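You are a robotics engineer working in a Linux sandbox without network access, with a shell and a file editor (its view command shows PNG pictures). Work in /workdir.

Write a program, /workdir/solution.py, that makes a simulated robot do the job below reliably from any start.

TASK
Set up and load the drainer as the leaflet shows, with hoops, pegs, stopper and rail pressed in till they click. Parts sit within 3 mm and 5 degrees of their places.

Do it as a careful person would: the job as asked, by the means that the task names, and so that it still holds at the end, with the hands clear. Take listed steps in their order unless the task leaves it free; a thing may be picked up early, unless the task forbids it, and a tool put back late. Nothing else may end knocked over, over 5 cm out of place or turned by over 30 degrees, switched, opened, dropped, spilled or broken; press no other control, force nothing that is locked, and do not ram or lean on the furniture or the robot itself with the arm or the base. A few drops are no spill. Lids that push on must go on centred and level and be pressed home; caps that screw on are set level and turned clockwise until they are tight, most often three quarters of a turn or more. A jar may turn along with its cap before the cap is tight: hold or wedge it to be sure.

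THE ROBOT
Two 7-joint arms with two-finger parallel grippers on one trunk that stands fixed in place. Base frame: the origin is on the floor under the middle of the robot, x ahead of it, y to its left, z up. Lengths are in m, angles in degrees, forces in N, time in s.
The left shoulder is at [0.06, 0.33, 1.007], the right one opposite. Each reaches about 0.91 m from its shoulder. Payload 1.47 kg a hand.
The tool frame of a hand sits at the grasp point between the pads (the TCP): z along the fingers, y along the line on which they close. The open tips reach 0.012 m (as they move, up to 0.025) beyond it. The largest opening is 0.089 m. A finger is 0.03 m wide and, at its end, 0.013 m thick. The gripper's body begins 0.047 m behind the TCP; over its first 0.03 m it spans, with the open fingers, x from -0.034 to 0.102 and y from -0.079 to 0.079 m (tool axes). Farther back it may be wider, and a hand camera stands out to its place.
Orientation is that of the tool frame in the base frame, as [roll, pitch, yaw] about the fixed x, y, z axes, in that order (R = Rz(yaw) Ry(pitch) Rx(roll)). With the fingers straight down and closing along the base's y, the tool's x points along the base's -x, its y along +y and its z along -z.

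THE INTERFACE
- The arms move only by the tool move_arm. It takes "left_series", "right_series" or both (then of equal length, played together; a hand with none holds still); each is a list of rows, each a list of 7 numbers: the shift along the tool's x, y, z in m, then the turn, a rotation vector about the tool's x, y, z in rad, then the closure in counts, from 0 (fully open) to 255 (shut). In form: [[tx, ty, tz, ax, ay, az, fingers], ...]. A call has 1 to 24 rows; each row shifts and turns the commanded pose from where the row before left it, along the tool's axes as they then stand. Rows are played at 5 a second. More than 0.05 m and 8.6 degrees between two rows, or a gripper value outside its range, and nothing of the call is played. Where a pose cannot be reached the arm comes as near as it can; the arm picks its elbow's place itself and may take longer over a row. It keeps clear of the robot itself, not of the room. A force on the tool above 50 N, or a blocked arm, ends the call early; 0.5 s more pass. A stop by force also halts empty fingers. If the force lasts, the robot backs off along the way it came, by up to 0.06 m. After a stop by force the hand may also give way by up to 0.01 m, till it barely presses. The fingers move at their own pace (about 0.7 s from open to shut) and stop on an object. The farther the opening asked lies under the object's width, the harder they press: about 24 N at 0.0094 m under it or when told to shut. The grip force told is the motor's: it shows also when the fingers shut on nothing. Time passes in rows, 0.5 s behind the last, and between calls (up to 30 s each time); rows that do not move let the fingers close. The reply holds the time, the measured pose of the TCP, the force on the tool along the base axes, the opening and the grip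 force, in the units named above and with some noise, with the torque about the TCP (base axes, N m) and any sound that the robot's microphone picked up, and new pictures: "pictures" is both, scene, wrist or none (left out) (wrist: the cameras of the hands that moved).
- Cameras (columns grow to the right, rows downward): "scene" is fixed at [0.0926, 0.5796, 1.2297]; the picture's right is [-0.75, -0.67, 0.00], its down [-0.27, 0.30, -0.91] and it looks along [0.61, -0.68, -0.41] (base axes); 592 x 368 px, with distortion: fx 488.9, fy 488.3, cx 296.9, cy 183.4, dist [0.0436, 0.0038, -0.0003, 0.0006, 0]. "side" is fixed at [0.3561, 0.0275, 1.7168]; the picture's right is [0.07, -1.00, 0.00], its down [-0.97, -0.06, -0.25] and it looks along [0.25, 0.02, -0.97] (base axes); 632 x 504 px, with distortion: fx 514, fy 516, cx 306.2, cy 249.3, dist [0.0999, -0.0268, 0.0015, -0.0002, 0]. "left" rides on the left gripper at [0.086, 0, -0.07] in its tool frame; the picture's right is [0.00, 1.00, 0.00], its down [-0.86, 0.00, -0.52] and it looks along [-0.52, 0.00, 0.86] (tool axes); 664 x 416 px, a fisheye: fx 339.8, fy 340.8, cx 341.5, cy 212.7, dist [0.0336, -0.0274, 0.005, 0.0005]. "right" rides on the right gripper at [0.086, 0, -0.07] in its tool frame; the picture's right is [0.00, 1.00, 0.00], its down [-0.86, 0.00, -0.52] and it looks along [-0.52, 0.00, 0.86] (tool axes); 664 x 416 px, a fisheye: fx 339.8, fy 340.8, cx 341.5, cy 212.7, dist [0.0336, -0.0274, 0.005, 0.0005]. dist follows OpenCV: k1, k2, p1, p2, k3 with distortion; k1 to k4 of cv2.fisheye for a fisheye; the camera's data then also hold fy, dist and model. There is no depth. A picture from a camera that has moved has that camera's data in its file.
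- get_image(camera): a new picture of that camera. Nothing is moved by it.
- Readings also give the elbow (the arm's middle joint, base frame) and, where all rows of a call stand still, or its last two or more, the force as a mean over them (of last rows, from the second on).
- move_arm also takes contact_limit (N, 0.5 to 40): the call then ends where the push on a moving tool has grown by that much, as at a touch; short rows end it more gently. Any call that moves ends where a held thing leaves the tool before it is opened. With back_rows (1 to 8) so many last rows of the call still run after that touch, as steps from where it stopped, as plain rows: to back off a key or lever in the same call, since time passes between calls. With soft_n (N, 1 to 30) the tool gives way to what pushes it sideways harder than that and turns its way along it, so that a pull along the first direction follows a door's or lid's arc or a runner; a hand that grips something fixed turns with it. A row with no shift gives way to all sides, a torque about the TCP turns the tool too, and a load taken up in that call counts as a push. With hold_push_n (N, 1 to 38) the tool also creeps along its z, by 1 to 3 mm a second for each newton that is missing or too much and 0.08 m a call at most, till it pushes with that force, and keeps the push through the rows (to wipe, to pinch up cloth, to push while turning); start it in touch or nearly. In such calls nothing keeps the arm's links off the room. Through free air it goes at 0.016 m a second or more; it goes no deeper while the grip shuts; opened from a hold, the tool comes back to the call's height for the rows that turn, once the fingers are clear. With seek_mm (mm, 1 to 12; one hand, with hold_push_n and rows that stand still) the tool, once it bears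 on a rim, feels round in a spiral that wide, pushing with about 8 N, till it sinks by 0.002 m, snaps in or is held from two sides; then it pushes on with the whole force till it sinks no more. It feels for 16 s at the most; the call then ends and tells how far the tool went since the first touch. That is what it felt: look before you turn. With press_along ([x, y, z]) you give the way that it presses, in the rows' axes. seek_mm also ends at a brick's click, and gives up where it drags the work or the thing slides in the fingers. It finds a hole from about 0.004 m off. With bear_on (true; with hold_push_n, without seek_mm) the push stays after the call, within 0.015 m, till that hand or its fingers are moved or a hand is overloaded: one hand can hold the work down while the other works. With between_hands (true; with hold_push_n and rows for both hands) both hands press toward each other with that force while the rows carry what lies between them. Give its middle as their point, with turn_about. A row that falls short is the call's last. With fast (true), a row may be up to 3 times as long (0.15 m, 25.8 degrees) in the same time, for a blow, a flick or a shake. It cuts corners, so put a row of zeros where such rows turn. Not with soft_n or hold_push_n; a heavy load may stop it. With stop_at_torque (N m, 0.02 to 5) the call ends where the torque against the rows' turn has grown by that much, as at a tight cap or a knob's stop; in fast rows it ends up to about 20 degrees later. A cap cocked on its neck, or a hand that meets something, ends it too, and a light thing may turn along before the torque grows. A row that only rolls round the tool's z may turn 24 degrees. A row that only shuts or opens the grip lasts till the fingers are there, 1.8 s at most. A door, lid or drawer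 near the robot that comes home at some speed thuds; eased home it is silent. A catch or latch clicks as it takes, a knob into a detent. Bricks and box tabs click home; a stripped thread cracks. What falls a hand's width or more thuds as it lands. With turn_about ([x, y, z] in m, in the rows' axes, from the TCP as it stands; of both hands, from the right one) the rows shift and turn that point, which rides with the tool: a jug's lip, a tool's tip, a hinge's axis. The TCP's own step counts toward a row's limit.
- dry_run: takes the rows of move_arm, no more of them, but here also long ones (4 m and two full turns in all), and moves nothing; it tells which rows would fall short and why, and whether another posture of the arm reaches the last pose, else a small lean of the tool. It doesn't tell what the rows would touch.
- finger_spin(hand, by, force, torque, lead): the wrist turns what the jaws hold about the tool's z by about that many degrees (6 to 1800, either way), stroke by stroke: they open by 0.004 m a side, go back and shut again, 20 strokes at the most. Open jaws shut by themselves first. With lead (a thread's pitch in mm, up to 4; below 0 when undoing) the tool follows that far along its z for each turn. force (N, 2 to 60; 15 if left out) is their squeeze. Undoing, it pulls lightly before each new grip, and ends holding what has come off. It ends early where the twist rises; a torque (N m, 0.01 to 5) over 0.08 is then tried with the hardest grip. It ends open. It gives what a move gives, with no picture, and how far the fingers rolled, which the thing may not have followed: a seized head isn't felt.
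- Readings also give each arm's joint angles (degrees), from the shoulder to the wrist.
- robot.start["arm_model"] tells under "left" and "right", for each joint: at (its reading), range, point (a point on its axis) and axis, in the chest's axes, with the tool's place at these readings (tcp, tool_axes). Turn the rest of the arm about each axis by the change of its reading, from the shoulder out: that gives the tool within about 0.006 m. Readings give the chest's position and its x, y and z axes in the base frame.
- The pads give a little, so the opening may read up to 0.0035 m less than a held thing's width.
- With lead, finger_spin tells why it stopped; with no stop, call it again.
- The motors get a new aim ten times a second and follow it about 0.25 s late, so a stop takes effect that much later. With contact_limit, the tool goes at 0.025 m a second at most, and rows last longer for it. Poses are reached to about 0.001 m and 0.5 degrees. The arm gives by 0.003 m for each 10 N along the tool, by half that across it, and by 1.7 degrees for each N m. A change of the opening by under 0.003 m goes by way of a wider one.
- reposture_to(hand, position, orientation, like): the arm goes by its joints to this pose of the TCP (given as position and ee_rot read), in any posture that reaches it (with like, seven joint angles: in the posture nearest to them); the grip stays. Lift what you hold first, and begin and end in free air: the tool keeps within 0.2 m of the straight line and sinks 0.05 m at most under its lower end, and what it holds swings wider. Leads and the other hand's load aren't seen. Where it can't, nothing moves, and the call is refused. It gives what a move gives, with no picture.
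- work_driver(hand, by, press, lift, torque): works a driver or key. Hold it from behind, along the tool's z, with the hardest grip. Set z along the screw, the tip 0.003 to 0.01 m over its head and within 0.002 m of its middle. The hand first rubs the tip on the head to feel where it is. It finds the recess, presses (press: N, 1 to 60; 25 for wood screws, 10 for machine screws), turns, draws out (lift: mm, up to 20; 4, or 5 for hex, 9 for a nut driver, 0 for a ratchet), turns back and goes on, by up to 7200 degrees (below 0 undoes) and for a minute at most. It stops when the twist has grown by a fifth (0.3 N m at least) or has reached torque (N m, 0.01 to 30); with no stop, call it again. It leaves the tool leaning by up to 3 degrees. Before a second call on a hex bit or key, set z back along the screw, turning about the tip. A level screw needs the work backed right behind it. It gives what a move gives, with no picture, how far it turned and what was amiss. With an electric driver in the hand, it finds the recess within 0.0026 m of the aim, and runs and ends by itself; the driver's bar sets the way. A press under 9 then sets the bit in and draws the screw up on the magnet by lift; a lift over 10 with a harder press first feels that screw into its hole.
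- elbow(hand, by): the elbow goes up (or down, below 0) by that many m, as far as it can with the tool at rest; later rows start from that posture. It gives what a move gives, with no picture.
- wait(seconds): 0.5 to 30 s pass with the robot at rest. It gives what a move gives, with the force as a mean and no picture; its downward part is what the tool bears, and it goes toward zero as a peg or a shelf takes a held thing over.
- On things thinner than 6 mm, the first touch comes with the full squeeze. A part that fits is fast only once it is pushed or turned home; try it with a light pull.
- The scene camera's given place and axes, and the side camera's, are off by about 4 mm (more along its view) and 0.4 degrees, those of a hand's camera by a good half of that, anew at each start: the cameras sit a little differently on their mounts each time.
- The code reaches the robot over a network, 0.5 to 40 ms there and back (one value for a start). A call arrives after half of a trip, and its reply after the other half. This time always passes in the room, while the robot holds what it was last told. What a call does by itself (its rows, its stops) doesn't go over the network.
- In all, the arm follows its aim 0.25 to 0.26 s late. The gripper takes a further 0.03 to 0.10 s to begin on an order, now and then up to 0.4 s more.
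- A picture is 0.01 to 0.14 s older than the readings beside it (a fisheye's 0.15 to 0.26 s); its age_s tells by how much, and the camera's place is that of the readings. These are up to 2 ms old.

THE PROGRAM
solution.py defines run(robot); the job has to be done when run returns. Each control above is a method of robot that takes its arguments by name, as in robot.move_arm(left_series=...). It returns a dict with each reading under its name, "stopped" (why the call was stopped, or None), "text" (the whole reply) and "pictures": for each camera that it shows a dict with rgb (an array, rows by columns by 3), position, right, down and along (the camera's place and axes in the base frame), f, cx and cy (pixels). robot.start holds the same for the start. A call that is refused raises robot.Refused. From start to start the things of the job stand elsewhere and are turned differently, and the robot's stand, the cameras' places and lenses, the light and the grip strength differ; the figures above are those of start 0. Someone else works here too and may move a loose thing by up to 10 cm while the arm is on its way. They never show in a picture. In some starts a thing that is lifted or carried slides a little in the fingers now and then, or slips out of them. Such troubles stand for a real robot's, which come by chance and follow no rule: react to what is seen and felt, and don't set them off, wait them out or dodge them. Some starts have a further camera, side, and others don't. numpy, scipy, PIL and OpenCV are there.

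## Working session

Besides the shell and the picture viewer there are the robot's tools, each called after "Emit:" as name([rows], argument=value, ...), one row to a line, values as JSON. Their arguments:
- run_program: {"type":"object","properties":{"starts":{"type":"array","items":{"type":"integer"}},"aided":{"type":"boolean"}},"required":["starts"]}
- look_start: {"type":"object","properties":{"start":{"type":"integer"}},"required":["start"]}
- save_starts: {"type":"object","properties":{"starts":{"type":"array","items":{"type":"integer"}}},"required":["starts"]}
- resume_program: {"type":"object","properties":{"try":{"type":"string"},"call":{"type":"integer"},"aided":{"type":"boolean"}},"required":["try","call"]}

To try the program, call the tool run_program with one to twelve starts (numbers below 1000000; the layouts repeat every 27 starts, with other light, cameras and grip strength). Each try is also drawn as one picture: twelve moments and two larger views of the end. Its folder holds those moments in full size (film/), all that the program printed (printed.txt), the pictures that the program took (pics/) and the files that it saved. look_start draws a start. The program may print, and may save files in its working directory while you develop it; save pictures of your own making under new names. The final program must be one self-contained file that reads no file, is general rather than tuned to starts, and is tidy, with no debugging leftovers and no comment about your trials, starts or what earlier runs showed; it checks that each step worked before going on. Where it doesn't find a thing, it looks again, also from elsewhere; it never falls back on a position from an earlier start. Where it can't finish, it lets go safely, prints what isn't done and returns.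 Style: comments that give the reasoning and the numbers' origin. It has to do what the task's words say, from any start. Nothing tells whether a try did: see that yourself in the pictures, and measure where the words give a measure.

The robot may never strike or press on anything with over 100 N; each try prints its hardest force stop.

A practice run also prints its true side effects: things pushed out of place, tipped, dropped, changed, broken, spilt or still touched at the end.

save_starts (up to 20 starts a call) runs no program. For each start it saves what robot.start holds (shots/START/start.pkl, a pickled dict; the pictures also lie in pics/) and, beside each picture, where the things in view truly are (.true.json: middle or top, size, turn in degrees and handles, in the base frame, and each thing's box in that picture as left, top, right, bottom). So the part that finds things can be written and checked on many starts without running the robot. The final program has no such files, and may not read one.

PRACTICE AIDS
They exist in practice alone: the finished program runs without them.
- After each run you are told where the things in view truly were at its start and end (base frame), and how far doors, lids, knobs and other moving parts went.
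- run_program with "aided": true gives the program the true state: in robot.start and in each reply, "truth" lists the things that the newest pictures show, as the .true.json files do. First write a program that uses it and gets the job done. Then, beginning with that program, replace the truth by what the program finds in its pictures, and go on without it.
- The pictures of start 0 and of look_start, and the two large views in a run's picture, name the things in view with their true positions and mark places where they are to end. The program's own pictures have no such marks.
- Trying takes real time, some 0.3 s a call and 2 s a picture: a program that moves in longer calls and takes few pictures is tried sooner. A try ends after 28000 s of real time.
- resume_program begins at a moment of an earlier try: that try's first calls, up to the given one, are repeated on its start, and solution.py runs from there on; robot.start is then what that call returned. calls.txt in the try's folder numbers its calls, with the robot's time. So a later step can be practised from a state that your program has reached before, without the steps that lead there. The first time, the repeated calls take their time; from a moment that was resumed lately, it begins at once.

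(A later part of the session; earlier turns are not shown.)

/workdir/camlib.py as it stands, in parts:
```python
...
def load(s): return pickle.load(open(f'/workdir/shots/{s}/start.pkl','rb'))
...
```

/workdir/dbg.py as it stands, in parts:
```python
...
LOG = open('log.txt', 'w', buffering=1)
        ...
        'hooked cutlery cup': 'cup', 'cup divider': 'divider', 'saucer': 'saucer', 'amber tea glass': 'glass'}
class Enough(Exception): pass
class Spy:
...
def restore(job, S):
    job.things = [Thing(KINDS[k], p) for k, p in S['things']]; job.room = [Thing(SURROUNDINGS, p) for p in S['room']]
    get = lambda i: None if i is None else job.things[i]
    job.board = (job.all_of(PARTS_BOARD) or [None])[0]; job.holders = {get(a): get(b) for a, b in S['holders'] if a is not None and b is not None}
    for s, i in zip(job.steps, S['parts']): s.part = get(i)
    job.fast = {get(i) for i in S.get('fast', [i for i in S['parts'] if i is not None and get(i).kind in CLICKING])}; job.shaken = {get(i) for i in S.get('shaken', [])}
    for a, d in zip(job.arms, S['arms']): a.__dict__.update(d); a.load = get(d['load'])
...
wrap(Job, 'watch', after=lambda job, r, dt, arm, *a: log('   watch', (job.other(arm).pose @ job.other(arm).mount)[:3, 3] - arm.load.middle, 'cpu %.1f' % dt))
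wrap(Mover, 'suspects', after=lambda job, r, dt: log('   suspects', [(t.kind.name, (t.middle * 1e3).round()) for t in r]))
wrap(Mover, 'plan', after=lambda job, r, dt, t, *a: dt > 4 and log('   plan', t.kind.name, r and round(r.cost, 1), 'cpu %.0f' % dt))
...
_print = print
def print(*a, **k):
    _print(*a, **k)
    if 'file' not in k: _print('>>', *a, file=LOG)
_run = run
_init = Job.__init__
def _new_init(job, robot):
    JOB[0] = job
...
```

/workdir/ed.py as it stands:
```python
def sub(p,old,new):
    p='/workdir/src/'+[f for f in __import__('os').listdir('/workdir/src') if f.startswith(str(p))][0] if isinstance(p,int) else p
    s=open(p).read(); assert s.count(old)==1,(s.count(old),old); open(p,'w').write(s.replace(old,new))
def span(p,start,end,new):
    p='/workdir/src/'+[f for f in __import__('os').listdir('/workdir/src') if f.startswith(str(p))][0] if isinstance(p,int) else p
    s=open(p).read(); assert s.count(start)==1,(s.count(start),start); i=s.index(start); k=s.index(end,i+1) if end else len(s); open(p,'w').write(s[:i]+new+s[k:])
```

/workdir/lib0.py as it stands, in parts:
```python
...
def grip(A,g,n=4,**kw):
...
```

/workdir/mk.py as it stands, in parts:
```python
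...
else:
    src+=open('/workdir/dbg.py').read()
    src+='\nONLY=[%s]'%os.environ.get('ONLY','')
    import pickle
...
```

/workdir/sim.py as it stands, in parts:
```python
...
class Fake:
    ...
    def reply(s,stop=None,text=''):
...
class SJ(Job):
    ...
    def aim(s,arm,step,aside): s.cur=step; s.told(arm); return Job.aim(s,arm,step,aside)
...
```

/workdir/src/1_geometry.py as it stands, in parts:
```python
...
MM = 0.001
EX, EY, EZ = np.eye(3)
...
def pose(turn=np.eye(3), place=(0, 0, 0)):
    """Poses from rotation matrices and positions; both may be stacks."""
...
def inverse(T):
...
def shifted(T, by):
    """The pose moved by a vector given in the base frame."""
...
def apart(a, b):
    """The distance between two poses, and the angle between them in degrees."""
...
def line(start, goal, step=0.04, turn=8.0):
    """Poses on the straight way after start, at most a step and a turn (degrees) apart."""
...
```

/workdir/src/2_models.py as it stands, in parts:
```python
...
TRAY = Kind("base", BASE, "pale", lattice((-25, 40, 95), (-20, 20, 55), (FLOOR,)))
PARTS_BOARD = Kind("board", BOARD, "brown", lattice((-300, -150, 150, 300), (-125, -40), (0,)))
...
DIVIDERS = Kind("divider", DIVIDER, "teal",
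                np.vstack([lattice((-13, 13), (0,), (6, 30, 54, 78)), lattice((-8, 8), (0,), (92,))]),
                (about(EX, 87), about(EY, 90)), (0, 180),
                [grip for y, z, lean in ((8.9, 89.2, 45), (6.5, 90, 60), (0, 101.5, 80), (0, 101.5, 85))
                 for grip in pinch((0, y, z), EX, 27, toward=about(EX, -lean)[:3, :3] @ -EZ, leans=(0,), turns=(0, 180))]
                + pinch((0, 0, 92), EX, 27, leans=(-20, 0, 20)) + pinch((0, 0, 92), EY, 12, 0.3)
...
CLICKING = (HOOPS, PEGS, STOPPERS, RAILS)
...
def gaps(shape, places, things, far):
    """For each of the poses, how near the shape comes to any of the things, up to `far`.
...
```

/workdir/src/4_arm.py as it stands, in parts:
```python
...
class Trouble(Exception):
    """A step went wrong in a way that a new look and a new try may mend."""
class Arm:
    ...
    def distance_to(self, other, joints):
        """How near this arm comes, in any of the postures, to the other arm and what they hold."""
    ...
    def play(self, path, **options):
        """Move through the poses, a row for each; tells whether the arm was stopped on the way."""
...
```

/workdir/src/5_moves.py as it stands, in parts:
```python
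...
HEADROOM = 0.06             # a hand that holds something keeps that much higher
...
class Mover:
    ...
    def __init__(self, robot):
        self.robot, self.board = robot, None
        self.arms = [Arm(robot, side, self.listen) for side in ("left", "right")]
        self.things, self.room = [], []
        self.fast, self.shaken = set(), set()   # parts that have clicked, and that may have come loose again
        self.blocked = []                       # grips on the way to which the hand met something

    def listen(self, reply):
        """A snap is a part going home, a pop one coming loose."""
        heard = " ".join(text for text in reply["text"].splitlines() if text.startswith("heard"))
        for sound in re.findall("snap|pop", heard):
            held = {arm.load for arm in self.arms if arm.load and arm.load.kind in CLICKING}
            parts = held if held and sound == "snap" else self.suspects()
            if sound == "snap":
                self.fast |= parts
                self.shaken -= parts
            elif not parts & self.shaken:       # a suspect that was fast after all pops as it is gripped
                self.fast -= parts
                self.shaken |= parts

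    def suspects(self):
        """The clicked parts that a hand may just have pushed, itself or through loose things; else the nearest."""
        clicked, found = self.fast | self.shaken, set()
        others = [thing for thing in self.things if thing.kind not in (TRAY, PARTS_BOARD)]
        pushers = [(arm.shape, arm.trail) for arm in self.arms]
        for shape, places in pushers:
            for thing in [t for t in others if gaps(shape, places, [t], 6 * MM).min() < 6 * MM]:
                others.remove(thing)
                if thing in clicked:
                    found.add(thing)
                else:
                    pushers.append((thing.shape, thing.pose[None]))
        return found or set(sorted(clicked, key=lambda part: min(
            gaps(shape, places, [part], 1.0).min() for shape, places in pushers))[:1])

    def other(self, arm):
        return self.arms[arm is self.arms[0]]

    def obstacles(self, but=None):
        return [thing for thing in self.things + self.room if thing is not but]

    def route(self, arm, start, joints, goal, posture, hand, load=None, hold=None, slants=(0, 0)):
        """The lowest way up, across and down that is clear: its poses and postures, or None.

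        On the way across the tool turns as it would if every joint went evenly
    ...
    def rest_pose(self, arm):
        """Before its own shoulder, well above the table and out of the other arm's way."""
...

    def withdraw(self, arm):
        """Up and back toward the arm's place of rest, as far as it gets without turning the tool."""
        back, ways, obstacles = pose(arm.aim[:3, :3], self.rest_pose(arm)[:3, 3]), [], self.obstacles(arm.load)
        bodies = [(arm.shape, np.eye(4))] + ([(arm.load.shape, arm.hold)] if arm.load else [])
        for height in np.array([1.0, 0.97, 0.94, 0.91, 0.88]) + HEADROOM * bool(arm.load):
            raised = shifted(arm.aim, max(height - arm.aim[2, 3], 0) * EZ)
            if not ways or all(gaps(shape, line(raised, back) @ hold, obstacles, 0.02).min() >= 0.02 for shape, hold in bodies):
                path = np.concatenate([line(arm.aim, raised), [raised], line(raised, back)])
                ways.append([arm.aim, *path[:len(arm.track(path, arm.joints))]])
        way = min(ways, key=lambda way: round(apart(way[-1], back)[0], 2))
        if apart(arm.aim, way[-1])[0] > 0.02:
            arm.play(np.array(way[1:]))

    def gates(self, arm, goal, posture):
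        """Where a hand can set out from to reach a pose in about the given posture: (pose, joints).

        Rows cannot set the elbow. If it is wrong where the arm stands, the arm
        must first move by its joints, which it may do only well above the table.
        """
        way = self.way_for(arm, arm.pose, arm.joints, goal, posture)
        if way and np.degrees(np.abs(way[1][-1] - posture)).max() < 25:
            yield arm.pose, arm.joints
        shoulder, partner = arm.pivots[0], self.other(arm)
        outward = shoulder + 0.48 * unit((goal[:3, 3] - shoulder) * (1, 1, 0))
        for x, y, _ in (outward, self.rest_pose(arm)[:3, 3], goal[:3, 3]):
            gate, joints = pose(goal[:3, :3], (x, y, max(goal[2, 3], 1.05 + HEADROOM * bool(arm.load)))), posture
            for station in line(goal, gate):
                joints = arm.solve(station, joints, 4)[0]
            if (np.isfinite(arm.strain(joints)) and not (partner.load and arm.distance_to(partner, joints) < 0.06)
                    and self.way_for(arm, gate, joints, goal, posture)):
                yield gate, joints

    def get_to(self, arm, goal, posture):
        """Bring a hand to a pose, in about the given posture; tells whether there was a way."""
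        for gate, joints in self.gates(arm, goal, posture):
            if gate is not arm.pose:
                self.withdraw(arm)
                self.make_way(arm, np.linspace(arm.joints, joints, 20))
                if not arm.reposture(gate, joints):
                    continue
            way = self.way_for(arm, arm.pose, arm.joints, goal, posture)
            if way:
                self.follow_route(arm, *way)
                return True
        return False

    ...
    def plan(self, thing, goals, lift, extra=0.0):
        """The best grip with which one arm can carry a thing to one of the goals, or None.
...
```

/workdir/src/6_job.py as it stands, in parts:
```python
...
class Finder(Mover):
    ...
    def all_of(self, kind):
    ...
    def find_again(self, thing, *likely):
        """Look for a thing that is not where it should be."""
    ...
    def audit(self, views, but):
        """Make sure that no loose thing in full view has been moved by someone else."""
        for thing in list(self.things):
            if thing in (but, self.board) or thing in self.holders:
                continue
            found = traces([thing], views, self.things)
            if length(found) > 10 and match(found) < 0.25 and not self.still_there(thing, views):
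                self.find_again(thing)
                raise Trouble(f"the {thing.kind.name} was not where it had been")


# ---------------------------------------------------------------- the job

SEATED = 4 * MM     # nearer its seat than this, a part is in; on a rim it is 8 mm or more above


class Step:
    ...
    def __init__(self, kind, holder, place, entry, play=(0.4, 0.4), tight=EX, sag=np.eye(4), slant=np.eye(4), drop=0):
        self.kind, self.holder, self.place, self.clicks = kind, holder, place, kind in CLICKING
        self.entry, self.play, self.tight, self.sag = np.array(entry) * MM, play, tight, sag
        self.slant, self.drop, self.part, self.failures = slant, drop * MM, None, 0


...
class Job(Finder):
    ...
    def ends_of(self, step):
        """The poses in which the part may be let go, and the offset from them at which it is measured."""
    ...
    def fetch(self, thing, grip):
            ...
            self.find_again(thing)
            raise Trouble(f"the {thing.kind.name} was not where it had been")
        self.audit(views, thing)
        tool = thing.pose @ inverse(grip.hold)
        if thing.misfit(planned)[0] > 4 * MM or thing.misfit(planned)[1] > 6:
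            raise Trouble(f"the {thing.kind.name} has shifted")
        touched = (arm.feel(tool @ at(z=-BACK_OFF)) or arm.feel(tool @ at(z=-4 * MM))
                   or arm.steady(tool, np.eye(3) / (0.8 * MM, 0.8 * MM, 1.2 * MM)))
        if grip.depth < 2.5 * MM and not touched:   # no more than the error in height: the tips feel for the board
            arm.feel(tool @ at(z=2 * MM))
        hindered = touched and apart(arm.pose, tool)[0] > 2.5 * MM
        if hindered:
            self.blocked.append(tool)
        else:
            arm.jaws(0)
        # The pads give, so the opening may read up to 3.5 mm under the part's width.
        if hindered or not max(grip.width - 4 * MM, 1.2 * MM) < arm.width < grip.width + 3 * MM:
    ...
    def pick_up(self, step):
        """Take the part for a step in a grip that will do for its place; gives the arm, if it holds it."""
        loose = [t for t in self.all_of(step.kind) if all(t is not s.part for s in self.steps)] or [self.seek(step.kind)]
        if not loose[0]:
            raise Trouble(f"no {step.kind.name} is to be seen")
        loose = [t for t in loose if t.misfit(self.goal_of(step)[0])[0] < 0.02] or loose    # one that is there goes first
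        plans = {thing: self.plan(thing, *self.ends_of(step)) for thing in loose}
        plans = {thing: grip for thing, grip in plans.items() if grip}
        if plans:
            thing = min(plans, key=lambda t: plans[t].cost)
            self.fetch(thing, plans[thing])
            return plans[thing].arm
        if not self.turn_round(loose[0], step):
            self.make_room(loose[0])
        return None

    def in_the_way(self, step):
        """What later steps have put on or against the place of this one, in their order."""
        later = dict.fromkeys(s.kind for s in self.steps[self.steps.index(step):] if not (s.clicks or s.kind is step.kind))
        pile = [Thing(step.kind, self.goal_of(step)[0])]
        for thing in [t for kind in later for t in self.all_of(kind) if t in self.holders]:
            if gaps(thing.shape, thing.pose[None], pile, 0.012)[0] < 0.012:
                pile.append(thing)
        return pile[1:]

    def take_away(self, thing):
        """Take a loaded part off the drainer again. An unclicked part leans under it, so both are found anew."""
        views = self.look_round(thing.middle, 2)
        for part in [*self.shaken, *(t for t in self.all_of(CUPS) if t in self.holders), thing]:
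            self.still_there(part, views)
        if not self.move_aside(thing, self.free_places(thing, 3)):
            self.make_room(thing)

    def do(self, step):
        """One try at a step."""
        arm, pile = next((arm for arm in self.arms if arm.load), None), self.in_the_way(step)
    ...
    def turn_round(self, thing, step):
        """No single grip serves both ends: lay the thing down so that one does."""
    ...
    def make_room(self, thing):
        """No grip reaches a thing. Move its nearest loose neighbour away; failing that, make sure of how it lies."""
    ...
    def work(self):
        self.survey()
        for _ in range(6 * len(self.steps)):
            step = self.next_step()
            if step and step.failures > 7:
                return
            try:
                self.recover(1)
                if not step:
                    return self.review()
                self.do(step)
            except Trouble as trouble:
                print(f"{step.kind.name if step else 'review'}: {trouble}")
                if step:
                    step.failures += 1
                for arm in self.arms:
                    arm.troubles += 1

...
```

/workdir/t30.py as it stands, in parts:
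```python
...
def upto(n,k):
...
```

```bash
cd /workdir; cp -r src src_bak_ctx8; cat > e10.py <<'EOF'
from ed import *
span(5,'    def listen(self, reply):','    def other(self, arm):','''    def listen(self, reply):
        """A snap is a part going home, a pop one coming loose."""
        heard = " ".join(text for text in reply["text"].splitlines() if text.startswith("heard"))
        for sound in re.findall("snap|pop", heard):
            held = {arm.load for arm in self.arms if arm.load and arm.load.kind in CLICKING}
            parts, nearest = self.suspects()
            self.clicks += 1 if sound == "snap" else -1
            if sound == "snap":
                self.fast |= held or parts
                self.shaken -= held or parts
            elif not parts & self.shaken:       # a suspect that was fast after all pops as it is gripped
                self.fast -= parts
                self.shaken |= parts
                self.bystanders = [part for part in nearest if part in self.fast][:2]
        # Fewer clicks than parts that are thought fast: the blame for the last pop goes on to the next nearest.
        while len(self.fast) > self.clicks and self.bystanders:
            part = self.bystanders.pop(0)
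            self.fast.discard(part)
            self.shaken.add(part)
        self.clicks = max(self.clicks, len(self.fast))

    def suspects(self):
        """The clicked parts that a hand may just have pushed, itself or through loose things; and all, nearest first."""
        clicked, found = self.fast | self.shaken, set()
        others = [thing for thing in self.things if thing.kind not in (TRAY, PARTS_BOARD)]
        pushers = [(arm.shape, arm.trail) for arm in self.arms]
        for shape, places in pushers:
            for thing in [t for t in others if gaps(shape, places, [t], 6 * MM).min() < 6 * MM]:
                others.remove(thing)
                if thing in clicked:
                    found.add(thing)
                else:
                    pushers.append((thing.shape, thing.pose[None]))
        nearest = sorted(clicked, key=lambda part: min(gaps(*pusher, [part], 1.0).min() for pusher in pushers))
        return found or set(nearest[:1]), nearest

''')
sub(5,'''        self.blocked = [] ''','''        self.clicks, self.bystanders = 0, []    # snaps less pops; parts that were near the last pop, but not blamed
        self.blocked = [] ''')
span(5,'    def withdraw(self, arm):','    def gates(self','''    def withdraw(self, arm):
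        """Up and back toward the arm's place of rest, as far as it gets without turning the tool."""
        back, ways = pose(arm.aim[:3, :3], self.rest_pose(arm)[:3, 3]), []
        partner, obstacles = self.other(arm), self.obstacles(arm.load)
        bodies = [(arm.shape, np.eye(4))] + ([(arm.load.shape, arm.hold)] if arm.load else [])
        allowed = min(arm.distance_to(partner, arm.joints), 0) - 0.01
        for height in np.array([1.0, 0.97, 0.94, 0.91, 0.88, 0]) + HEADROOM * bool(arm.load):
            raised = shifted(arm.aim, max(height - arm.aim[2, 3], 0) * EZ)
            if not ways or all(gaps(shape, line(raised, back) @ hold, obstacles, 0.02).min() >= 0.02
                               for shape, hold in bodies):
                path = np.concatenate([line(arm.aim, raised), [raised], line(raised, back)])
                track = itertools.takewhile(lambda joints: arm.distance_to(partner, joints) > allowed,
                                            arm.track(path, arm.joints))
                ways.append([arm.aim, *path[:len(list(track))]])
        way = min(ways, key=lambda way: round(apart(way[-1], back)[0], 2))
        if apart(arm.aim, way[-1])[0] > 0.02:
            arm.play(np.array(way[1:]))

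''')
sub(5,'''            if gate is not arm.pose:
                self.withdraw(arm)
''','''            if gate is not arm.pose:
                self.withdraw(arm)
                if arm.pose[2, 3] < self.board_height() + 0.2:
                    return False
''') if 0 else None
sub('/workdir/dbg.py',"[(t.kind.name, (t.middle * 1e3).round()) for t in r]))","[(t.kind.name, (t.middle * 1e3).round()) for t in r[0]], job.clicks, len(job.fast)))")
sub('/workdir/dbg.py',"job.shaken = {get(i) for i in S.get('shaken', [])}","job.shaken = {get(i) for i in S.get('shaken', [])}; job.clicks = len(job.fast)")
EOF
python3 e10.py; cat dev.py | head -60; export OMP_NUM_THREADS=1 OPENBLAS_NUM_THREADS=1; (timeout 500 python3 t30.py 8 4 8 15 18 21 1 13 25 > o1.txt 2>&1 &  timeout 500 python3 sim.py 0 v > o2.txt 2>&1; wait); cat o1.txt o2.txt
```

```text
import sys,glob,pickle,time,types,os
import numpy as np, cv2
def build(extra=''):
    src=''.join(open(f).read() for f in sorted(glob.glob('/workdir/src/[0-9]_*.py')))
    return src+extra
exec(compile(build(),'sol','exec'))
def save(name,rgb): cv2.imwrite('/workdir/v/'+name,np.ascontiguousarray(np.clip(rgb,0,255).astype(np.uint8)[...,::-1]))
class FArm:
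    def __init__(s,n): s.name=n; s.mount=np.eye(4)
class FThing:
    def __init__(s,name,shape,pose_): s.name,s.shape,s.pose=name,shape,pose_
    @property
    def middle(s): return apply(s.pose,s.shape.middle)
SH={'drainer base':BASE,'brown parts board':BOARD,'saucer hoop':HOOP,'orange peg':PEG,'black drain stopper':STOPPER,'steel rail':RAIL,'hooked cutlery cup':CUP,'cup divider':DIVIDER,'saucer':SAUCER,'amber tea glass':GLASS}
KD={n:[k for k in (TRAY,PARTS_BOARD,HOOPS,PEGS,STOPPERS,RAILS,CUPS,DIVIDERS,SAUCERS,GLASSES) if k.shape is sh][0] for n,sh in SH.items()}
def true_pose(t):
    sh=SH[t['name']]; tilt=t.get('tilt',0); T=about(EZ,t['yaw'])
    if t['name']=='cup divider': T=T@about(EX,tilt)
    elif t['name']=='saucer': T=T@about(EY,tilt)
    T=shifted(T,np.array(t['centre'])-apply(T,sh.middle))
    return T
def true_things(tr):
    out=[]
    for t in tr:
        if t['name'] in SH and not any(o.name==t['name'] and np.linalg.norm(o.c-t['centre'])<0.01 for o in out):
            o=Thing(KD[t['name']],true_pose(t)); o.name=t['name']; o.c=np.array(t['centre']); o.t=t; out.append(o)
    return out
def load_survey(f):
    d=pickle.load(open(f,'rb')); arms={h:FArm(h) for h in('left','right')}
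    V=[]
    for i,v in enumerate(d['views']):
        a=arms[v['hand']]; a.pose=pose(v['R'],v['p']); c=v['pic']
        if i<2: a.mount=inverse(a.pose)@pose(spin(spin_of(np.column_stack([c[k] for k in('right','down','along')]))),c['position'])
        V.append(View(c,a,[(hand_shape(round(v['w']*1000)),a.pose)]))
    return d,arms,V
def overlay(view,found,k=2,gain=1.0):
    im=cv2.resize(np.clip(view.lens['rgb']*gain,0,255).astype(np.uint8),None,fx=k,fy=k,interpolation=cv2.INTER_CUBIC)
    for t in found:
        if t.view is not view: continue
        for p,a in zip(t.pixels,t.agreement()):
            q=np.round((p+0.5)*k-0.5).astype(int); cv2.circle(im,tuple(q),0 if k<4 else 1,(0,255,0) if a>0.5 else (255,0,255),-1)
    return im
def tile(ims,cols):
    h=max(i.shape[0] for i in ims); w=max(i.shape[1] for i in ims); rows=-(-len(ims)//cols); out=np.zeros((rows*h,cols*w,3),np.uint8)
    for n,i in enumerate(ims): out[n//cols*h:n//cols*h+i.shape[0],n%cols*w:n%cols*w+i.shape[1]]=i
    return out

def edge_stats(data,shape,round_=False):
    """data: list of traces of that shape. Displacement of each edge line, in the part's frame (mm)."""
    from collections import defaultdict
    G=defaultdict(list)
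    for t in data:
        k=np.argmax(t.strength*np.exp(-0.5*(t.offsets/1.5)**2),1); i=np.arange(len(k)); o=t.offsets[i,k]; w=(t.strength*np.exp(-0.5*(t.offsets/2.0)**2))[i,k]
        sl=t.slope@t.thing.pose[:3,:3]*MM
        for c,oo,ww,s_,tw in zip(t.chosen,o,w,sl,t.weight):
            p=shape.points[c]*1000; a=shape.along[c]
            if round_:
                r=np.hypot(*p[:2]); key=('side',round(p[2]/20)*20) if shape.smooth[c] else ('r%.1f'%r if 0 else 'r%d'%round(r),'z%.1f'%p[2]); J=[s_[:2]@p[:2]/r,s_[2]]
            else:
                ax=np.argmax(np.abs(a))
4 lies [ 0.79 -0.34  0.76] head [-0.56 -0.83  0.07] goal [ 0.72 -0.15  0.79] | right 7.0 w37+12 z[ 0.08  0.12 -0.99] -> [-0.98 -0.   -0.21] 1s
8 lies [ 0.75 -0.35  0.76] head [1.   0.02 0.05] goal [ 0.72 -0.15  0.79] | right 5.6 w37+12 z[ 0. -0. -1.] -> [-1.   -0.   -0.05] 0s
15 lies [ 0.6  -0.26  0.76] head [-0.85 -0.53  0.05] goal [ 0.72 -0.05  0.79] | right 7.0 w37+12 z[-0.  0. -1.] -> [-1.   -0.   -0.05] 2s
18 lies [ 0.58 -0.1   0.76] head [0.68 0.73 0.05] goal [ 0.72 -0.05  0.79] | right 4.5 w37+12 z[ 0. -0. -1.] -> [-1.   -0.   -0.05] 2s
21 lies [ 0.61 -0.2   0.76] head [-0.14  0.99  0.05] goal [ 0.72 -0.1   0.79] | right 4.8 w37+12 z[ 0.  0. -1.] -> [-1.   -0.   -0.05] 1s
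1 lies [ 0.57 -0.3   0.76] head [ 1.   -0.07  0.05] goal [ 0.72 -0.2   0.79] | None 1s
13 lies [ 0.52 -0.41  0.75] head [0.95 0.27 0.12] goal [ 0.72 -0.2   0.79] | None 2s
25 lies [ 0.57 -0.19  0.76] head [0.95 0.31 0.05] goal [ 0.72 -0.1   0.79] | None 2s
   hoop left cost 0.1 w12+12 tool z[ 0.17 -0.   -0.98] x[0.98 0.   0.17] q[ 32  25   1 107  -9  41  40] -> z [ 0.17 -0.   -0.98] x [0.98 0.   0.17] [21 39 -1 80 -4 52 23] obs 2 [-0.   -0.28  0.1 ] 0.94 t77 rep 4
   hoop left cost 0.7 w50+12 tool z[ 0.   -0.17 -0.98] x[ 0.   -0.98  0.17] q[  6  26  21 108   0  44 -65] -> z [-0.   -0.17 -0.98] x [ 0.   -0.98  0.17] [  8  49  18  65  -4  64 -69] obs 2 [-0.3  -0.    0.05] 0.98 t114 rep 4
   hoop left cost 0.9 w50+12 tool z[-0.   -0.17 -0.98] x[ 0.   -0.98  0.17] q[  1  23  22 112   2  43 -70] -> z [-0.   -0.17 -0.98] x [ 0.   -0.98  0.17] [ 11  52  19  59  -6  66 -66] obs 2 [-0.3  -0.    0.05] 0.98 t153 rep 4
   peg left cost 0.2 w14+12 tool z[ 0.17 -0.3  -0.94] x[ 0.47 -0.81  0.34] q[ 23  33  17 104  -2  25 -23] -> z [ 0.3  -0.17 -0.94] x [ 0.81 -0.47  0.34] [24 51  4 68 -2 41 -3] obs 2 [-0.09 -0.34  0.13] 0.91 t188 rep 4
   peg left cost 0.1 w14+12 tool z[ 0.17  0.   -0.98] x[0.98 0.   0.17] q[42 32 -5 99 -5 41 42] -> z [ 0.17  0.   -0.98] x [0.98 0.   0.17] [34 45 -5 74 -2 53 32] obs 2 [-0.08 -0.29  0.05] 0.95 t214 rep 4
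   stopper right cost 0.7 w18+12 tool z[ 0. -0. -1.] x[-0.  1. -0.] q[ 11  27 -11 110   8  44 -94] -> z [-0. -0. -1.] x [-0.5   0.87 -0.  ] [ 24  42  -2  81   1  57 -98] obs 2 [-0.26 -0.15  0.05] 0.98 t257 rep 5
   rail right cost 0.0 w5+12 tool z[ 0.17  0.   -0.98] x[ 0.98 -0.    0.17] q[ 31  37 -24  84  16  52   4] -> z [ 0.17  0.   -0.98] x [ 0.98 -0.    0.17] [ 35  41 -24  74  15  58  11] obs 2 [-0.14  0.24  0.1 ] 0.82 t293 rep 6
   cup right cost 1.2 w57+12 tool z[-0.05  0.17 -0.98] x[-0.29  0.94  0.17] q[   2   45   -3   70   12   68 -111] -> z [ 0.17  0.   -0.98] x [ 0.98 -0.    0.17] [ 35  44 -22  69  13  61  15] obs 2 [0.   0.28 0.11] 0.93 t336 rep 7
   divider right cost 2.3 w27+12 tool z[-0.28  0.61 -0.74] x[ 0.31 -0.67 -0.67] q[ 13  47 -18  83  51  81  41] -> z [ 0.71  0.   -0.71] x [ 0.71 -0.    0.71] [ 52  20 -34 109 -26  14  48] obs 2 [-0.08  0.29  0.02] 0.96 t370 rep 7
   saucer left cost 0.2 w5+12 tool z[ 0.25  0.29 -0.93] x[0.97 0.   0.26] q[ 34  36 -20  87 -12  51  28] -> z [ 0.48  0.44 -0.76] x [ 0.87 -0.09  0.49] [ 53  34 -25  83 -30  59  50] obs 2 [ 0.   -0.37  0.07] 0.81 t405 rep 8
   saucer left cost 0.2 w5+12 tool z[ 0.25  0.29 -0.93] x[0.97 0.   0.26] q[ 29  32 -20  93 -12  46  23] -> z [ 0.48  0.44 -0.76] x [ 0.87 -0.09  0.49] [ 52  37 -22  77 -30  63  50] obs 2 [ 0.   -0.34  0.07] 0.80 t431 rep 8
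   glass right cost 1.7 w49+12 tool z[-0.    0.34 -0.94] x[-0.    0.94  0.34] q[ 26  50  23  71  -3  48 -49] -> z [ 0.17  0.3  -0.94] x [0.47 0.81 0.34] [ 12  48  16  61   0  56 -39] obs 2 [-0.26  0.15  0.06] 0.98 t474 rep 8
   glass right cost 0.5 w49+12 tool z[ 0.35  0.35 -0.87] x[0.61 0.61 0.5 ] q[ 47  54   5  68 -13  28  13] -> z [ 0.48  0.13 -0.87] x [0.84 0.22 0.5 ] [ 33  27  -6 102 -12  22  24] obs 2 [-0.14  0.24  0.11] 0.90 t520 rep 8
0 done 13 t 559 rep 8 cpu 58 arms -0.005 hooL0.1 hooL0.7 hooL0.9 pegL0.2 pegL0.1 stoR0.7 raiR0.0 cupR1.2 divR2.3 sauL0.2 sauL0.2 glaR1.7 glaR0.5
```

```bash
cd /workdir; cat > t69.py <<'EOF'
from t30 import *
k=DIVIDERS
def setcost(c):
    if not hasattr(k,'c0'): k.c0=k.costs.copy()
    k.costs=k.c0+np.where(np.abs(k.widths-0.037)<1e-4,c,0)
for n in map(int,sys.argv[1:]):
    j=upto(n,8); st=j.steps[8]; t=[t for t in j.all_of(st.kind)][0]
    setcost(100); g=j.plan(t,*j.ends_of(st)); d=g and '%s %.1f w%.0f'%(g.arm.side,g.cost,g.width*1e3)
    t0=time.time()
    def fetch(thing,g): print(n,'direct',d,'| turn: %s %.1f w%.0f+%.0f depth %.0f z%s'%(g.arm.side,g.cost,g.width*1e3,g.spare*1e3,g.depth*1e3,(thing.pose@inverse(g.hold))[:3,2]),'%.0fs'%(time.time()-t0),flush=True)
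    j.fetch=fetch; j.lay_down=lambda *a:0
    if not j.turn_round(t,st): print(n,'no turn')
EOF
export OMP_NUM_THREADS=1 OPENBLAS_NUM_THREADS=1; (timeout 500 python3 t69.py 4 8 15 18 > o1.txt 2>&1 &  timeout 500 python3 t69.py 21 1 13 25 > o2.txt 2>&1; wait); cat o1.txt o2.txt; timeout 300 python3 t30.py 8 0 2 3 5 6 7 9 10 12 14 16 17 19 20 22 23 24 26
```

```text
4 direct right 107.0 w37 | turn: right 108.7 w37+12 depth 1 z[ 0.08  0.12 -0.99] 58s
8 direct right 105.6 w37 | turn: right 107.5 w37+12 depth 2 z[ 0. -0. -1.] 53s
15 direct right 107.0 w37 | turn: right 108.0 w37+12 depth 2 z[-0.  0. -1.] 53s
18 direct right 104.5 w37 | turn: right 106.7 w37+12 depth 2 z[ 0. -0. -1.] 50s
21 direct right 104.8 w37 | turn: right 106.5 w37+12 depth 2 z[ 0.  0. -1.] 60s
1 direct None | turn: right 4.4 w27+12 depth 3 z[-0.03  0.   -1.  ] 54s
13 direct None | turn: right 107.3 w37+12 depth 1 z[ 0.07  0.02 -1.  ] 57s
25 direct None | turn: right 107.8 w37+12 depth 1 z[-0.15 -0.05 -0.99] 51s
0 lies [ 0.59 -0.14  0.76] head [ 0.42 -0.91  0.05] goal [ 0.72 -0.1   0.79] | right 2.3 w27+12 z[-0.28  0.61 -0.74] -> [-0.71 -0.   -0.71] 1s
2 lies [ 0.6  -0.17  0.76] head [-0.05  1.    0.05] goal [ 0.72 -0.05  0.79] | right 2.4 w27+12 z[ 0.   -0.03 -1.  ] -> [-1.   -0.   -0.09] 1s
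3 lies [ 0.65 -0.19  0.76] head [ 0.36 -0.93  0.05] goal [ 0.72 -0.05  0.79] | right 2.4 w27+12 z[-0.24  0.62 -0.74] -> [-0.71 -0.   -0.71] 0s
5 lies [ 0.54 -0.33  0.76] head [ 0.82 -0.57  0.05] goal [ 0.72 -0.15  0.79] | right 4.3 w27+12 z[-0.37  0.26 -0.89] -> [-0.87 -0.   -0.5 ] 1s
6 lies [ 0.57 -0.32  0.76] head [-0.82 -0.57  0.05] goal [ 0.72 -0.1   0.79] | right 3.1 w27+12 z[ 0.1   0.07 -0.99] -> [-0.98 -0.   -0.17] 0s
7 lies [ 0.57 -0.17  0.76] head [ 0.89 -0.45  0.05] goal [ 0.72 -0.1   0.79] | right 3.0 w27+12 z[-0.4   0.21 -0.89] -> [-0.87 -0.   -0.5 ] 1s
9 lies [ 0.58 -0.17  0.76] head [-0.41  0.91  0.05] goal [ 0.72 -0.1   0.79] | left 2.2 w27+12 z[ 0.18 -0.41 -0.89] -> [-0.87 -0.   -0.5 ] 0s
10 lies [ 0.58 -0.07  0.76] head [-0.48  0.87  0.05] goal [0.72 0.   0.79] | right 2.5 w27+12 z[ 0.32 -0.59 -0.74] -> [-0.71 -0.   -0.71] 1s
12 lies [ 0.55 -0.19  0.76] head [-0.98 -0.19  0.05] goal [ 0.72 -0.1   0.79] | left 2.1 w27+12 z[ 0.66  0.13 -0.74] -> [-0.71 -0.   -0.71] 0s
14 lies [ 0.59 -0.01  0.76] head [-0.16 -0.99  0.05] goal [0.72 0.   0.79] | left 2.5 w27+12 z[ 0.01  0.03 -1.  ] -> [-1.   -0.   -0.09] 1s
16 lies [ 0.59 -0.21  0.76] head [-0.09  0.99  0.05] goal [ 0.72 -0.1   0.79] | left 3.2 w27+12 z[ 0.06 -0.67 -0.74] -> [-0.71 -0.   -0.71] 1s
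17 lies [ 0.54 -0.14  0.76] head [-0.87 -0.5   0.  ] goal [ 0.72 -0.05  0.79] | left 2.3 w27+12 z[ 0.61  0.35 -0.71] -> [-0.71 -0.   -0.71] 0s
19 lies [ 0.56 -0.3   0.76] head [-0.9  -0.44  0.05] goal [ 0.72 -0.1   0.79] | right 2.8 w27+12 z[ 0.41  0.2  -0.89] -> [-0.87 -0.   -0.5 ] 1s
20 lies [ 0.58 -0.2   0.76] head [ 0.99 -0.12  0.05] goal [ 0.72 -0.1   0.79] | right 5.3 w27+12 z[-0.03  0.   -1.  ] -> [-1.   -0.   -0.09] 2s
22 lies [ 0.54 -0.18  0.76] head [-0.56  0.83  0.05] goal [ 0.72 -0.1   0.79] | left 2.3 w27+12 z[ 0.25 -0.38 -0.89] -> [-0.87 -0.   -0.5 ] 1s
23 lies [ 0.56 -0.42  0.76] head [0.98 0.21 0.05] goal [ 0.72 -0.2   0.79] | right 2.4 w27+12 z[-0.44 -0.09 -0.89] -> [-0.87 -0.   -0.5 ] 1s
24 lies [ 0.62 -0.29  0.76] head [ 0.86 -0.5   0.05] goal [ 0.72 -0.1   0.79] | right 5.0 w27+12 z[-0.03  0.02 -1.  ] -> [-1.   -0.   -0.09] 2s
26 lies [ 0.55 -0.27  0.76] head [ 0.28 -0.96  0.05] goal [ 0.72 -0.1   0.79] | right 2.6 w27+12 z[-0.18  0.64 -0.74] -> [-0.71 -0.   -0.71] 1s
```

```bash
cd /workdir; cat > e11.py <<'EOF'
from ed import *
span(6,'''        plans = {thing: self.plan(thing, *self.ends_of(step)) for thing in loose}''','    def in_the_way','''        thing, grip = min(((thing, self.plan(thing, *self.ends_of(step))) for thing in loose),
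                          key=lambda choice: choice[1].cost if choice[1] else np.inf)
        # The very tips of the fingers hold a thing well enough to shift it, but may lose it as it is turned upright.
        if (not grip or grip.depth < SHALLOW and step.detours < 2) and self.turn_round(thing, step):
            step.detours += 1
            return None
        if not grip:
            self.make_room(thing)
            raise Trouble(f"no grip on the {thing.kind.name} was within reach")
        self.fetch(thing, grip)
        return grip.arm

''')
sub(6,'''            self.find_again(thing)
        raise Trouble(f"no grip on the {thing.kind.name} was within reach")

    def lift_for''','''            self.find_again(thing)

    def lift_for''')
sub(6,'''            self.make_room(thing)

    def do(''','''            self.make_room(thing)
            raise Trouble(f"no grip on the {thing.kind.name} was within reach")

    def do(''')
sub(6,'''        self.slant, self.drop, self.part, self.failures = slant, drop * MM, None, 0
''','''        self.slant, self.drop, self.part = slant, drop * MM, None
        self.failures = self.detours = 0
''')
sub(6,'''if grip.depth < 2.5 * MM and not touched:   # no more than the error in height: the tips feel for the board''',
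'''if grip.depth < SHALLOW and not touched:    # the tips feel for the board''')
sub(6,'''8 mm or more above
''','''8 mm or more above
SHALLOW = 2.5 * MM  # a grip less deep than this is no deeper than the error in its height
''')
sub(6,'''            except Trouble as trouble:
                print(f"{step''','''            except Exception as trouble:    # a refused call or a fit that breaks down also calls for a new try
                print(f"{step''')
sub(6,'''        except Trouble as trouble:
            print(trouble)''','''        except Exception as trouble:
            print(trouble)''')
sub('/workdir/dbg.py','class Enough(Exception)','class Enough(BaseException)')
sub('/workdir/dbg.py','''    if 'file' not in k: _print('>>', *a, file=LOG)
''','''    if 'file' not in k: _print('>>', *a, file=LOG)
    import sys
    if sys.exc_info()[0] not in (None, Trouble): _print('>> Error', traceback.format_exc(), file=LOG)
''')
EOF
python3 e11.py; export OMP_NUM_THREADS=1 OPENBLAS_NUM_THREADS=1; (timeout 500 python3 sim.py 15 > o1.txt 2>&1 &  timeout 500 python3 sim.py 21 > o2.txt 2>&1; wait); cat o1.txt o2.txt; LIMIT=2200 python3 mk.py
```

```text
15 done 13 t 607 rep 11 cpu 107 arms 0.022 hooL0.1 hooL0.7 hooL0.7 pegL0.2 pegL0.1 stoR1.2 raiR0.0 cupR1.4 divR2.9 sauL0.1 sauL0.2 glaL1.3 glaL0.5
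21 done 13 t 536 rep 5 cpu 49 arms 0.002 hooL0.1 hooL0.7 hooL0.9 pegL0.2 pegL0.1 stoR0.6 raiR0.0 cupR0.6 divR4.8 sauL0.2 sauL0.2 glaR1.7 glaR0.5
```

Emit:
run_program(starts=[86,89,90,93,95,96], aided=true)

```text
start 86: the program ran to its end; ended at 864 s after 404 calls; force stops 0; side effects: none; picture: runs/051_start86/film.png
truly, at the start (base frame, m): drainer base middle [0.701, -0.055, 0.767], turned -90.0 degrees; hooked cutlery cup middle [0.623, -0.302, 0.796], turned -175.0 degrees; cup divider middle [0.544, -0.328, 0.756], turned 55.0 degrees; saucer middle [0.716, 0.141, 0.813], turned -90.0 degrees; saucer middle [0.716, 0.206, 0.813], turned -90.0 degrees; amber tea glass middle [0.571, 0.135, 0.788], turned -90.0 degrees; amber tea glass middle [0.571, 0.225, 0.788], turned -90.0 degrees; saucer hoop middle [0.561, 0.055, 0.791], turned -90.0 degrees; saucer hoop middle [0.561, 0.01, 0.791], turned -90.0 degrees; saucer hoop middle [0.561, -0.035, 0.791], turned -90.0 degrees; orange peg middle [0.561, -0.085, 0.781], turned -90.0 degrees; orange peg middle [0.561, -0.13, 0.781], turned -90.0 degrees; black drain stopper middle [0.773, -0.294, 0.764], turned -155.0 degrees; steel rail middle [0.711, -0.24, 0.812], turned -90.0 degrees; brown parts board middle [0.656, -0.055, 0.778], turned -90.0 degrees
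truly, at the end (base frame, m): drainer base middle [0.699, -0.055, 0.767], turned -89.0 degrees; hooked cutlery cup middle [0.715, -0.151, 0.831], turned -89.0 degrees; cup divider middle [0.715, -0.144, 0.841], turned 91.0 degrees; saucer middle [0.697, 0.041, 0.833], turned -11.0 degrees; saucer middle [0.716, 0.206, 0.813], turned -15.0 degrees; amber tea glass middle [0.571, 0.135, 0.788], turned -90.0 degrees; amber tea glass middle [0.571, 0.225, 0.788], turned -90.0 degrees; saucer hoop middle [0.698, -0.005, 0.799], turned -89.0 degrees; saucer hoop middle [0.698, 0.025, 0.799], turned -89.0 degrees; saucer hoop middle [0.697, 0.055, 0.799], turned -89.0 degrees; orange peg middle [0.734, -0.063, 0.789], turned -89.0 degrees; orange peg middle [0.664, -0.064, 0.789], turned -89.0 degrees; black drain stopper middle [0.648, -0.131, 0.772], turned -94.0 degrees; steel rail middle [0.716, -0.172, 0.82], turned -89.0 degrees; red checked tea towel middle [0.69, 0.438, 0.759]; yellow dish cloth middle [0.746, -0.514, 0.762]
divider: a part has come unclicked
saucer: the right arm did not get where it was sent
saucer: the right arm did not get where it was sent
saucer: the right arm did not get where it was sent
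saucer: the right arm did not get where it was sent
saucer: the right arm did not get where it was sent
saucer: the right arm did not get where it was sent
saucer: the right arm did not get where it was sent
saucer: the right arm did not get where it was sent
Not done: saucer, glass, glass

start 89: the program ran to its end; ended at 849 s after 377 calls; force stops 0; side effects: none; picture: runs/051_start89/film.png
truly, at the start (base frame, m): drainer base middle [0.701, -0.055, 0.767], turned -90.0 degrees; hooked cutlery cup middle [0.729, -0.294, 0.796], turned 89.0 degrees; cup divider middle [0.751, -0.346, 0.756], turned 91.0 degrees; saucer middle [0.716, 0.141, 0.813], turned -90.0 degrees; saucer middle [0.716, 0.206, 0.813], turned -90.0 degrees; amber tea glass middle [0.571, 0.135, 0.788], turned -90.0 degrees; amber tea glass middle [0.571, 0.225, 0.788], turned -90.0 degrees; saucer hoop middle [0.561, 0.055, 0.791], turned -90.0 degrees; saucer hoop middle [0.561, 0.01, 0.791], turned -90.0 degrees; saucer hoop middle [0.561, -0.035, 0.791], turned -90.0 degrees; orange peg middle [0.561, -0.085, 0.781], turned -90.0 degrees; orange peg middle [0.561, -0.13, 0.781], turned -90.0 degrees; black drain stopper middle [0.586, -0.291, 0.764], turned 119.0 degrees; steel rail middle [0.711, -0.24, 0.812], turned -90.0 degrees; brown parts board middle [0.656, -0.055, 0.778], turned -90.0 degrees
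truly, at the end (base frame, m): drainer base middle [0.701, -0.055, 0.767], turned -90.0 degrees; hooked cutlery cup middle [0.715, -0.151, 0.831], turned -90.0 degrees; cup divider middle [0.715, -0.144, 0.841], turned 90.0 degrees; saucer middle [0.701, 0.042, 0.833], turned -167.0 degrees; saucer middle [0.716, 0.278, 0.758], turned -73.0 degrees; amber tea glass middle [0.571, 0.135, 0.788], turned -90.0 degrees; amber tea glass middle [0.571, 0.225, 0.788], turned -90.0 degrees; saucer hoop middle [0.701, -0.005, 0.799], turned -90.0 degrees; saucer hoop middle [0.701, 0.025, 0.799], turned -90.0 degrees; saucer hoop middle [0.701, 0.055, 0.799], turned -90.0 degrees; orange peg middle [0.736, -0.063, 0.789], turned -90.0 degrees; orange peg middle [0.666, -0.063, 0.789], turned -90.0 degrees; black drain stopper middle [0.649, -0.13, 0.772], turned 149.0 degrees; steel rail middle [0.716, -0.172, 0.82], turned -90.0 degrees; red checked tea towel middle [0.69, 0.438, 0.759]; yellow dish cloth middle [0.746, -0.514, 0.762]
divider: the divider has left the right hand
saucer: the right arm did not get where it was sent
saucer: the right arm did not get where it was sent
saucer: the right arm did not get where it was sent
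saucer: the right arm did not get where it was sent
saucer: the right arm did not get where it was sent
saucer: the right arm did not get where it was sent
saucer: the saucer has shifted
saucer: the hand did not close well on the saucer
Not done: saucer, glass, glass

start 90: the program ran to its end; ended at 725 s after 359 calls; force stops 0; side effects: none; picture: runs/051_start90/film.png
truly, at the start (base frame, m): drainer base middle [0.701, -0.005, 0.767], turned -90.0 degrees; hooked cutlery cup middle [0.662, -0.301, 0.796], turned 79.0 degrees; cup divider middle [0.58, -0.168, 0.756], turned -156.0 degrees; saucer middle [0.716, 0.191, 0.813], turned -90.0 degrees; saucer middle [0.716, 0.256, 0.813], turned -90.0 degrees; amber tea glass middle [0.571, 0.185, 0.788], turned -90.0 degrees; amber tea glass middle [0.571, 0.275, 0.788], turned -90.0 degrees; saucer hoop middle [0.561, 0.105, 0.791], turned -90.0 degrees; saucer hoop middle [0.561, 0.06, 0.791], turned -90.0 degrees; saucer hoop middle [0.561, 0.015, 0.791], turned -90.0 degrees; orange peg middle [0.561, -0.035, 0.781], turned -90.0 degrees; orange peg middle [0.561, -0.08, 0.781], turned -90.0 degrees; black drain stopper middle [0.531, -0.07, 0.764], turned -174.0 degrees; steel rail middle [0.711, -0.19, 0.812], turned -90.0 degrees; brown parts board middle [0.656, -0.005, 0.778], turned -90.0 degrees
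truly, at the end (base frame, m): drainer base middle [0.701, -0.005, 0.767], turned -90.0 degrees; hooked cutlery cup middle [0.718, -0.101, 0.831], turned -90.0 degrees; cup divider middle [0.718, -0.096, 0.841], turned 91.0 degrees; saucer middle [0.701, 0.091, 0.833], turned -10.0 degrees; saucer middle [0.701, 0.061, 0.833], turned -12.0 degrees; amber tea glass middle [0.736, -0.012, 0.796], turned -120.0 degrees; amber tea glass middle [0.667, -0.013, 0.796], turned -119.0 degrees; saucer hoop middle [0.701, 0.045, 0.799], turned -90.0 degrees; saucer hoop middle [0.701, 0.075, 0.799], turned -90.0 degrees; saucer hoop middle [0.701, 0.105, 0.799], turned -90.0 degrees; orange peg middle [0.666, -0.013, 0.789], turned -89.0 degrees; orange peg middle [0.736, -0.013, 0.789], turned -60.0 degrees; black drain stopper middle [0.649, -0.08, 0.772], turned -174.0 degrees; steel rail middle [0.716, -0.122, 0.82], turned -90.0 degrees; red checked tea towel middle [0.69, 0.488, 0.759]; yellow dish cloth middle [0.746, -0.464, 0.762]
The drainer is set up and loaded.

start 93: the program ran to its end; ended at 821 s after 387 calls; force stops 0; side effects: none; picture: runs/051_start93/film.png
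truly, at the start (base frame, m): drainer base middle [0.701, -0.005, 0.767], turned -90.0 degrees; hooked cutlery cup middle [0.635, -0.267, 0.796], turned 113.0 degrees; cup divider middle [0.553, -0.192, 0.756], turned -79.0 degrees; saucer middle [0.716, 0.191, 0.813], turned -90.0 degrees; saucer middle [0.716, 0.256, 0.813], turned -90.0 degrees; amber tea glass middle [0.571, 0.185, 0.788], turned -90.0 degrees; amber tea glass middle [0.571, 0.275, 0.788], turned -90.0 degrees; saucer hoop middle [0.561, 0.105, 0.791], turned -90.0 degrees; saucer hoop middle [0.561, 0.06, 0.791], turned -90.0 degrees; saucer hoop middle [0.561, 0.015, 0.791], turned -90.0 degrees; orange peg middle [0.561, -0.035, 0.781], turned -90.0 degrees; orange peg middle [0.561, -0.08, 0.781], turned -90.0 degrees; black drain stopper middle [0.527, -0.063, 0.764], turned 148.0 degrees; steel rail middle [0.711, -0.19, 0.812], turned -90.0 degrees; brown parts board middle [0.656, -0.005, 0.778], turned -90.0 degrees
truly, at the end (base frame, m): drainer base middle [0.701, -0.005, 0.767], turned -90.0 degrees; hooked cutlery cup middle [0.717, -0.101, 0.831], turned -90.0 degrees; cup divider middle [0.717, -0.095, 0.841], turned 90.0 degrees; saucer middle [0.701, 0.092, 0.833], turned -12.0 degrees; saucer middle [0.701, 0.061, 0.833], turned -9.0 degrees; amber tea glass middle [0.736, -0.014, 0.796], turned -121.0 degrees; amber tea glass middle [0.666, -0.013, 0.796], turned -120.0 degrees; saucer hoop middle [0.701, 0.045, 0.799], turned -90.0 degrees; saucer hoop middle [0.701, 0.075, 0.799], turned -91.0 degrees; saucer hoop middle [0.701, 0.105, 0.799], turned -90.0 degrees; orange peg middle [0.666, -0.013, 0.789], turned -90.0 degrees; orange peg middle [0.736, -0.013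, 0.789], turned -60.0 degrees; black drain stopper middle [0.649, -0.08, 0.772], turned 148.0 degrees; steel rail middle [0.716, -0.122, 0.82], turned -90.0 degrees; red checked tea towel middle [0.69, 0.488, 0.759]; yellow dish cloth middle [0.746, -0.464, 0.762]
cup: the hand met something on its way to the cup
glass: the glass does not sit in its place
The drainer is set up and loaded.

start 95: the program ran to its end; ended at 788 s after 364 calls; force stops 0; side effects: none; picture: runs/051_start95/film.png
truly, at the start (base frame, m): drainer base middle [0.701, 0.095, 0.767], turned -90.0 degrees; hooked cutlery cup middle [0.618, -0.184, 0.796], turned 85.0 degrees; cup divider middle [0.592, -0.015, 0.756], turned -9.0 degrees; saucer middle [0.716, 0.291, 0.813], turned -90.0 degrees; saucer middle [0.716, 0.356, 0.813], turned -90.0 degrees; amber tea glass middle [0.571, 0.285, 0.788], turned -90.0 degrees; amber tea glass middle [0.571, 0.375, 0.788], turned -90.0 degrees; saucer hoop middle [0.561, 0.205, 0.791], turned -90.0 degrees; saucer hoop middle [0.561, 0.16, 0.791], turned -90.0 degrees; saucer hoop middle [0.561, 0.115, 0.791], turned -90.0 degrees; orange peg middle [0.561, 0.065, 0.781], turned -90.0 degrees; orange peg middle [0.561, 0.02, 0.781], turned -90.0 degrees; black drain stopper middle [0.775, -0.208, 0.764], turned 156.0 degrees; steel rail middle [0.711, -0.09, 0.812], turned -90.0 degrees; brown parts board middle [0.656, 0.095, 0.778], turned -90.0 degrees
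truly, at the end (base frame, m): drainer base middle [0.701, 0.095, 0.767], turned -90.0 degrees; hooked cutlery cup middle [0.717, -0.001, 0.831], turned -90.0 degrees; cup divider middle [0.717, 0.006, 0.841], turned 90.0 degrees; saucer middle [0.701, 0.192, 0.833], turned -89.0 degrees; saucer middle [0.701, 0.162, 0.833], turned -94.0 degrees; amber tea glass middle [0.736, 0.086, 0.796], turned -105.0 degrees; amber tea glass middle [0.666, 0.086, 0.796], turned -119.0 degrees; saucer hoop middle [0.701, 0.145, 0.799], turned -90.0 degrees; saucer hoop middle [0.701, 0.175, 0.799], turned -90.0 degrees; saucer hoop middle [0.701, 0.205, 0.799], turned -90.0 degrees; orange peg middle [0.666, 0.087, 0.789], turned -90.0 degrees; orange peg middle [0.736, 0.087, 0.789], turned -59.0 degrees; black drain stopper middle [0.649, 0.02, 0.772], turned 156.0 degrees; steel rail middle [0.716, -0.022, 0.82], turned -90.0 degrees; red checked tea towel middle [0.69, 0.588, 0.759]; yellow dish cloth middle [0.746, -0.364, 0.762]
divider: a part has come unclicked
The drainer is set up and loaded.

start 96: the program ran to its end; ended at 775 s after 366 calls; force stops 0; side effects: none; picture: runs/051_start96/film.png
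truly, at the start (base frame, m): drainer base middle [0.701, 0.045, 0.767], turned -90.0 degrees; hooked cutlery cup middle [0.76, -0.234, 0.796], turned 34.0 degrees; cup divider middle [0.601, -0.261, 0.756], turned -58.0 degrees; saucer middle [0.716, 0.241, 0.813], turned -90.0 degrees; saucer middle [0.716, 0.306, 0.813], turned -90.0 degrees; amber tea glass middle [0.571, 0.235, 0.788], turned -90.0 degrees; amber tea glass middle [0.571, 0.325, 0.788], turned -90.0 degrees; saucer hoop middle [0.561, 0.155, 0.791], turned -90.0 degrees; saucer hoop middle [0.561, 0.11, 0.791], turned -90.0 degrees; saucer hoop middle [0.561, 0.065, 0.791], turned -90.0 degrees; orange peg middle [0.561, 0.015, 0.781], turned -90.0 degrees; orange peg middle [0.561, -0.03, 0.781], turned -90.0 degrees; black drain stopper middle [0.631, -0.145, 0.764], turned 9.0 degrees; steel rail middle [0.711, -0.14, 0.812], turned -90.0 degrees; brown parts board middle [0.656, 0.045, 0.778], turned -90.0 degrees
truly, at the end (base frame, m): drainer base middle [0.701, 0.045, 0.767], turned -90.0 degrees; hooked cutlery cup middle [0.716, -0.051, 0.831], turned -90.0 degrees; cup divider middle [0.716, -0.044, 0.841], turned 90.0 degrees; saucer middle [0.701, 0.142, 0.833], turned -81.0 degrees; saucer middle [0.702, 0.112, 0.833], turned -125.0 degrees; amber tea glass middle [0.737, 0.036, 0.796], turned -88.0 degrees; amber tea glass middle [0.667, 0.037, 0.796], turned -120.0 degrees; saucer hoop middle [0.701, 0.095, 0.799], turned -90.0 degrees; saucer hoop middle [0.701, 0.125, 0.799], turned -90.0 degrees; saucer hoop middle [0.701, 0.155, 0.799], turned -90.0 degrees; orange peg middle [0.666, 0.037, 0.789], turned -90.0 degrees; orange peg middle [0.736, 0.037, 0.789], turned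 -60.0 degrees; black drain stopper middle [0.649, -0.03, 0.772], turned 38.0 degrees; steel rail middle [0.716, -0.072, 0.82], turned -90.0 degrees; red checked tea towel middle [0.69, 0.538, 0.759]; yellow dish cloth middle [0.746, -0.414, 0.762]
The drainer is set up and loaded.
```

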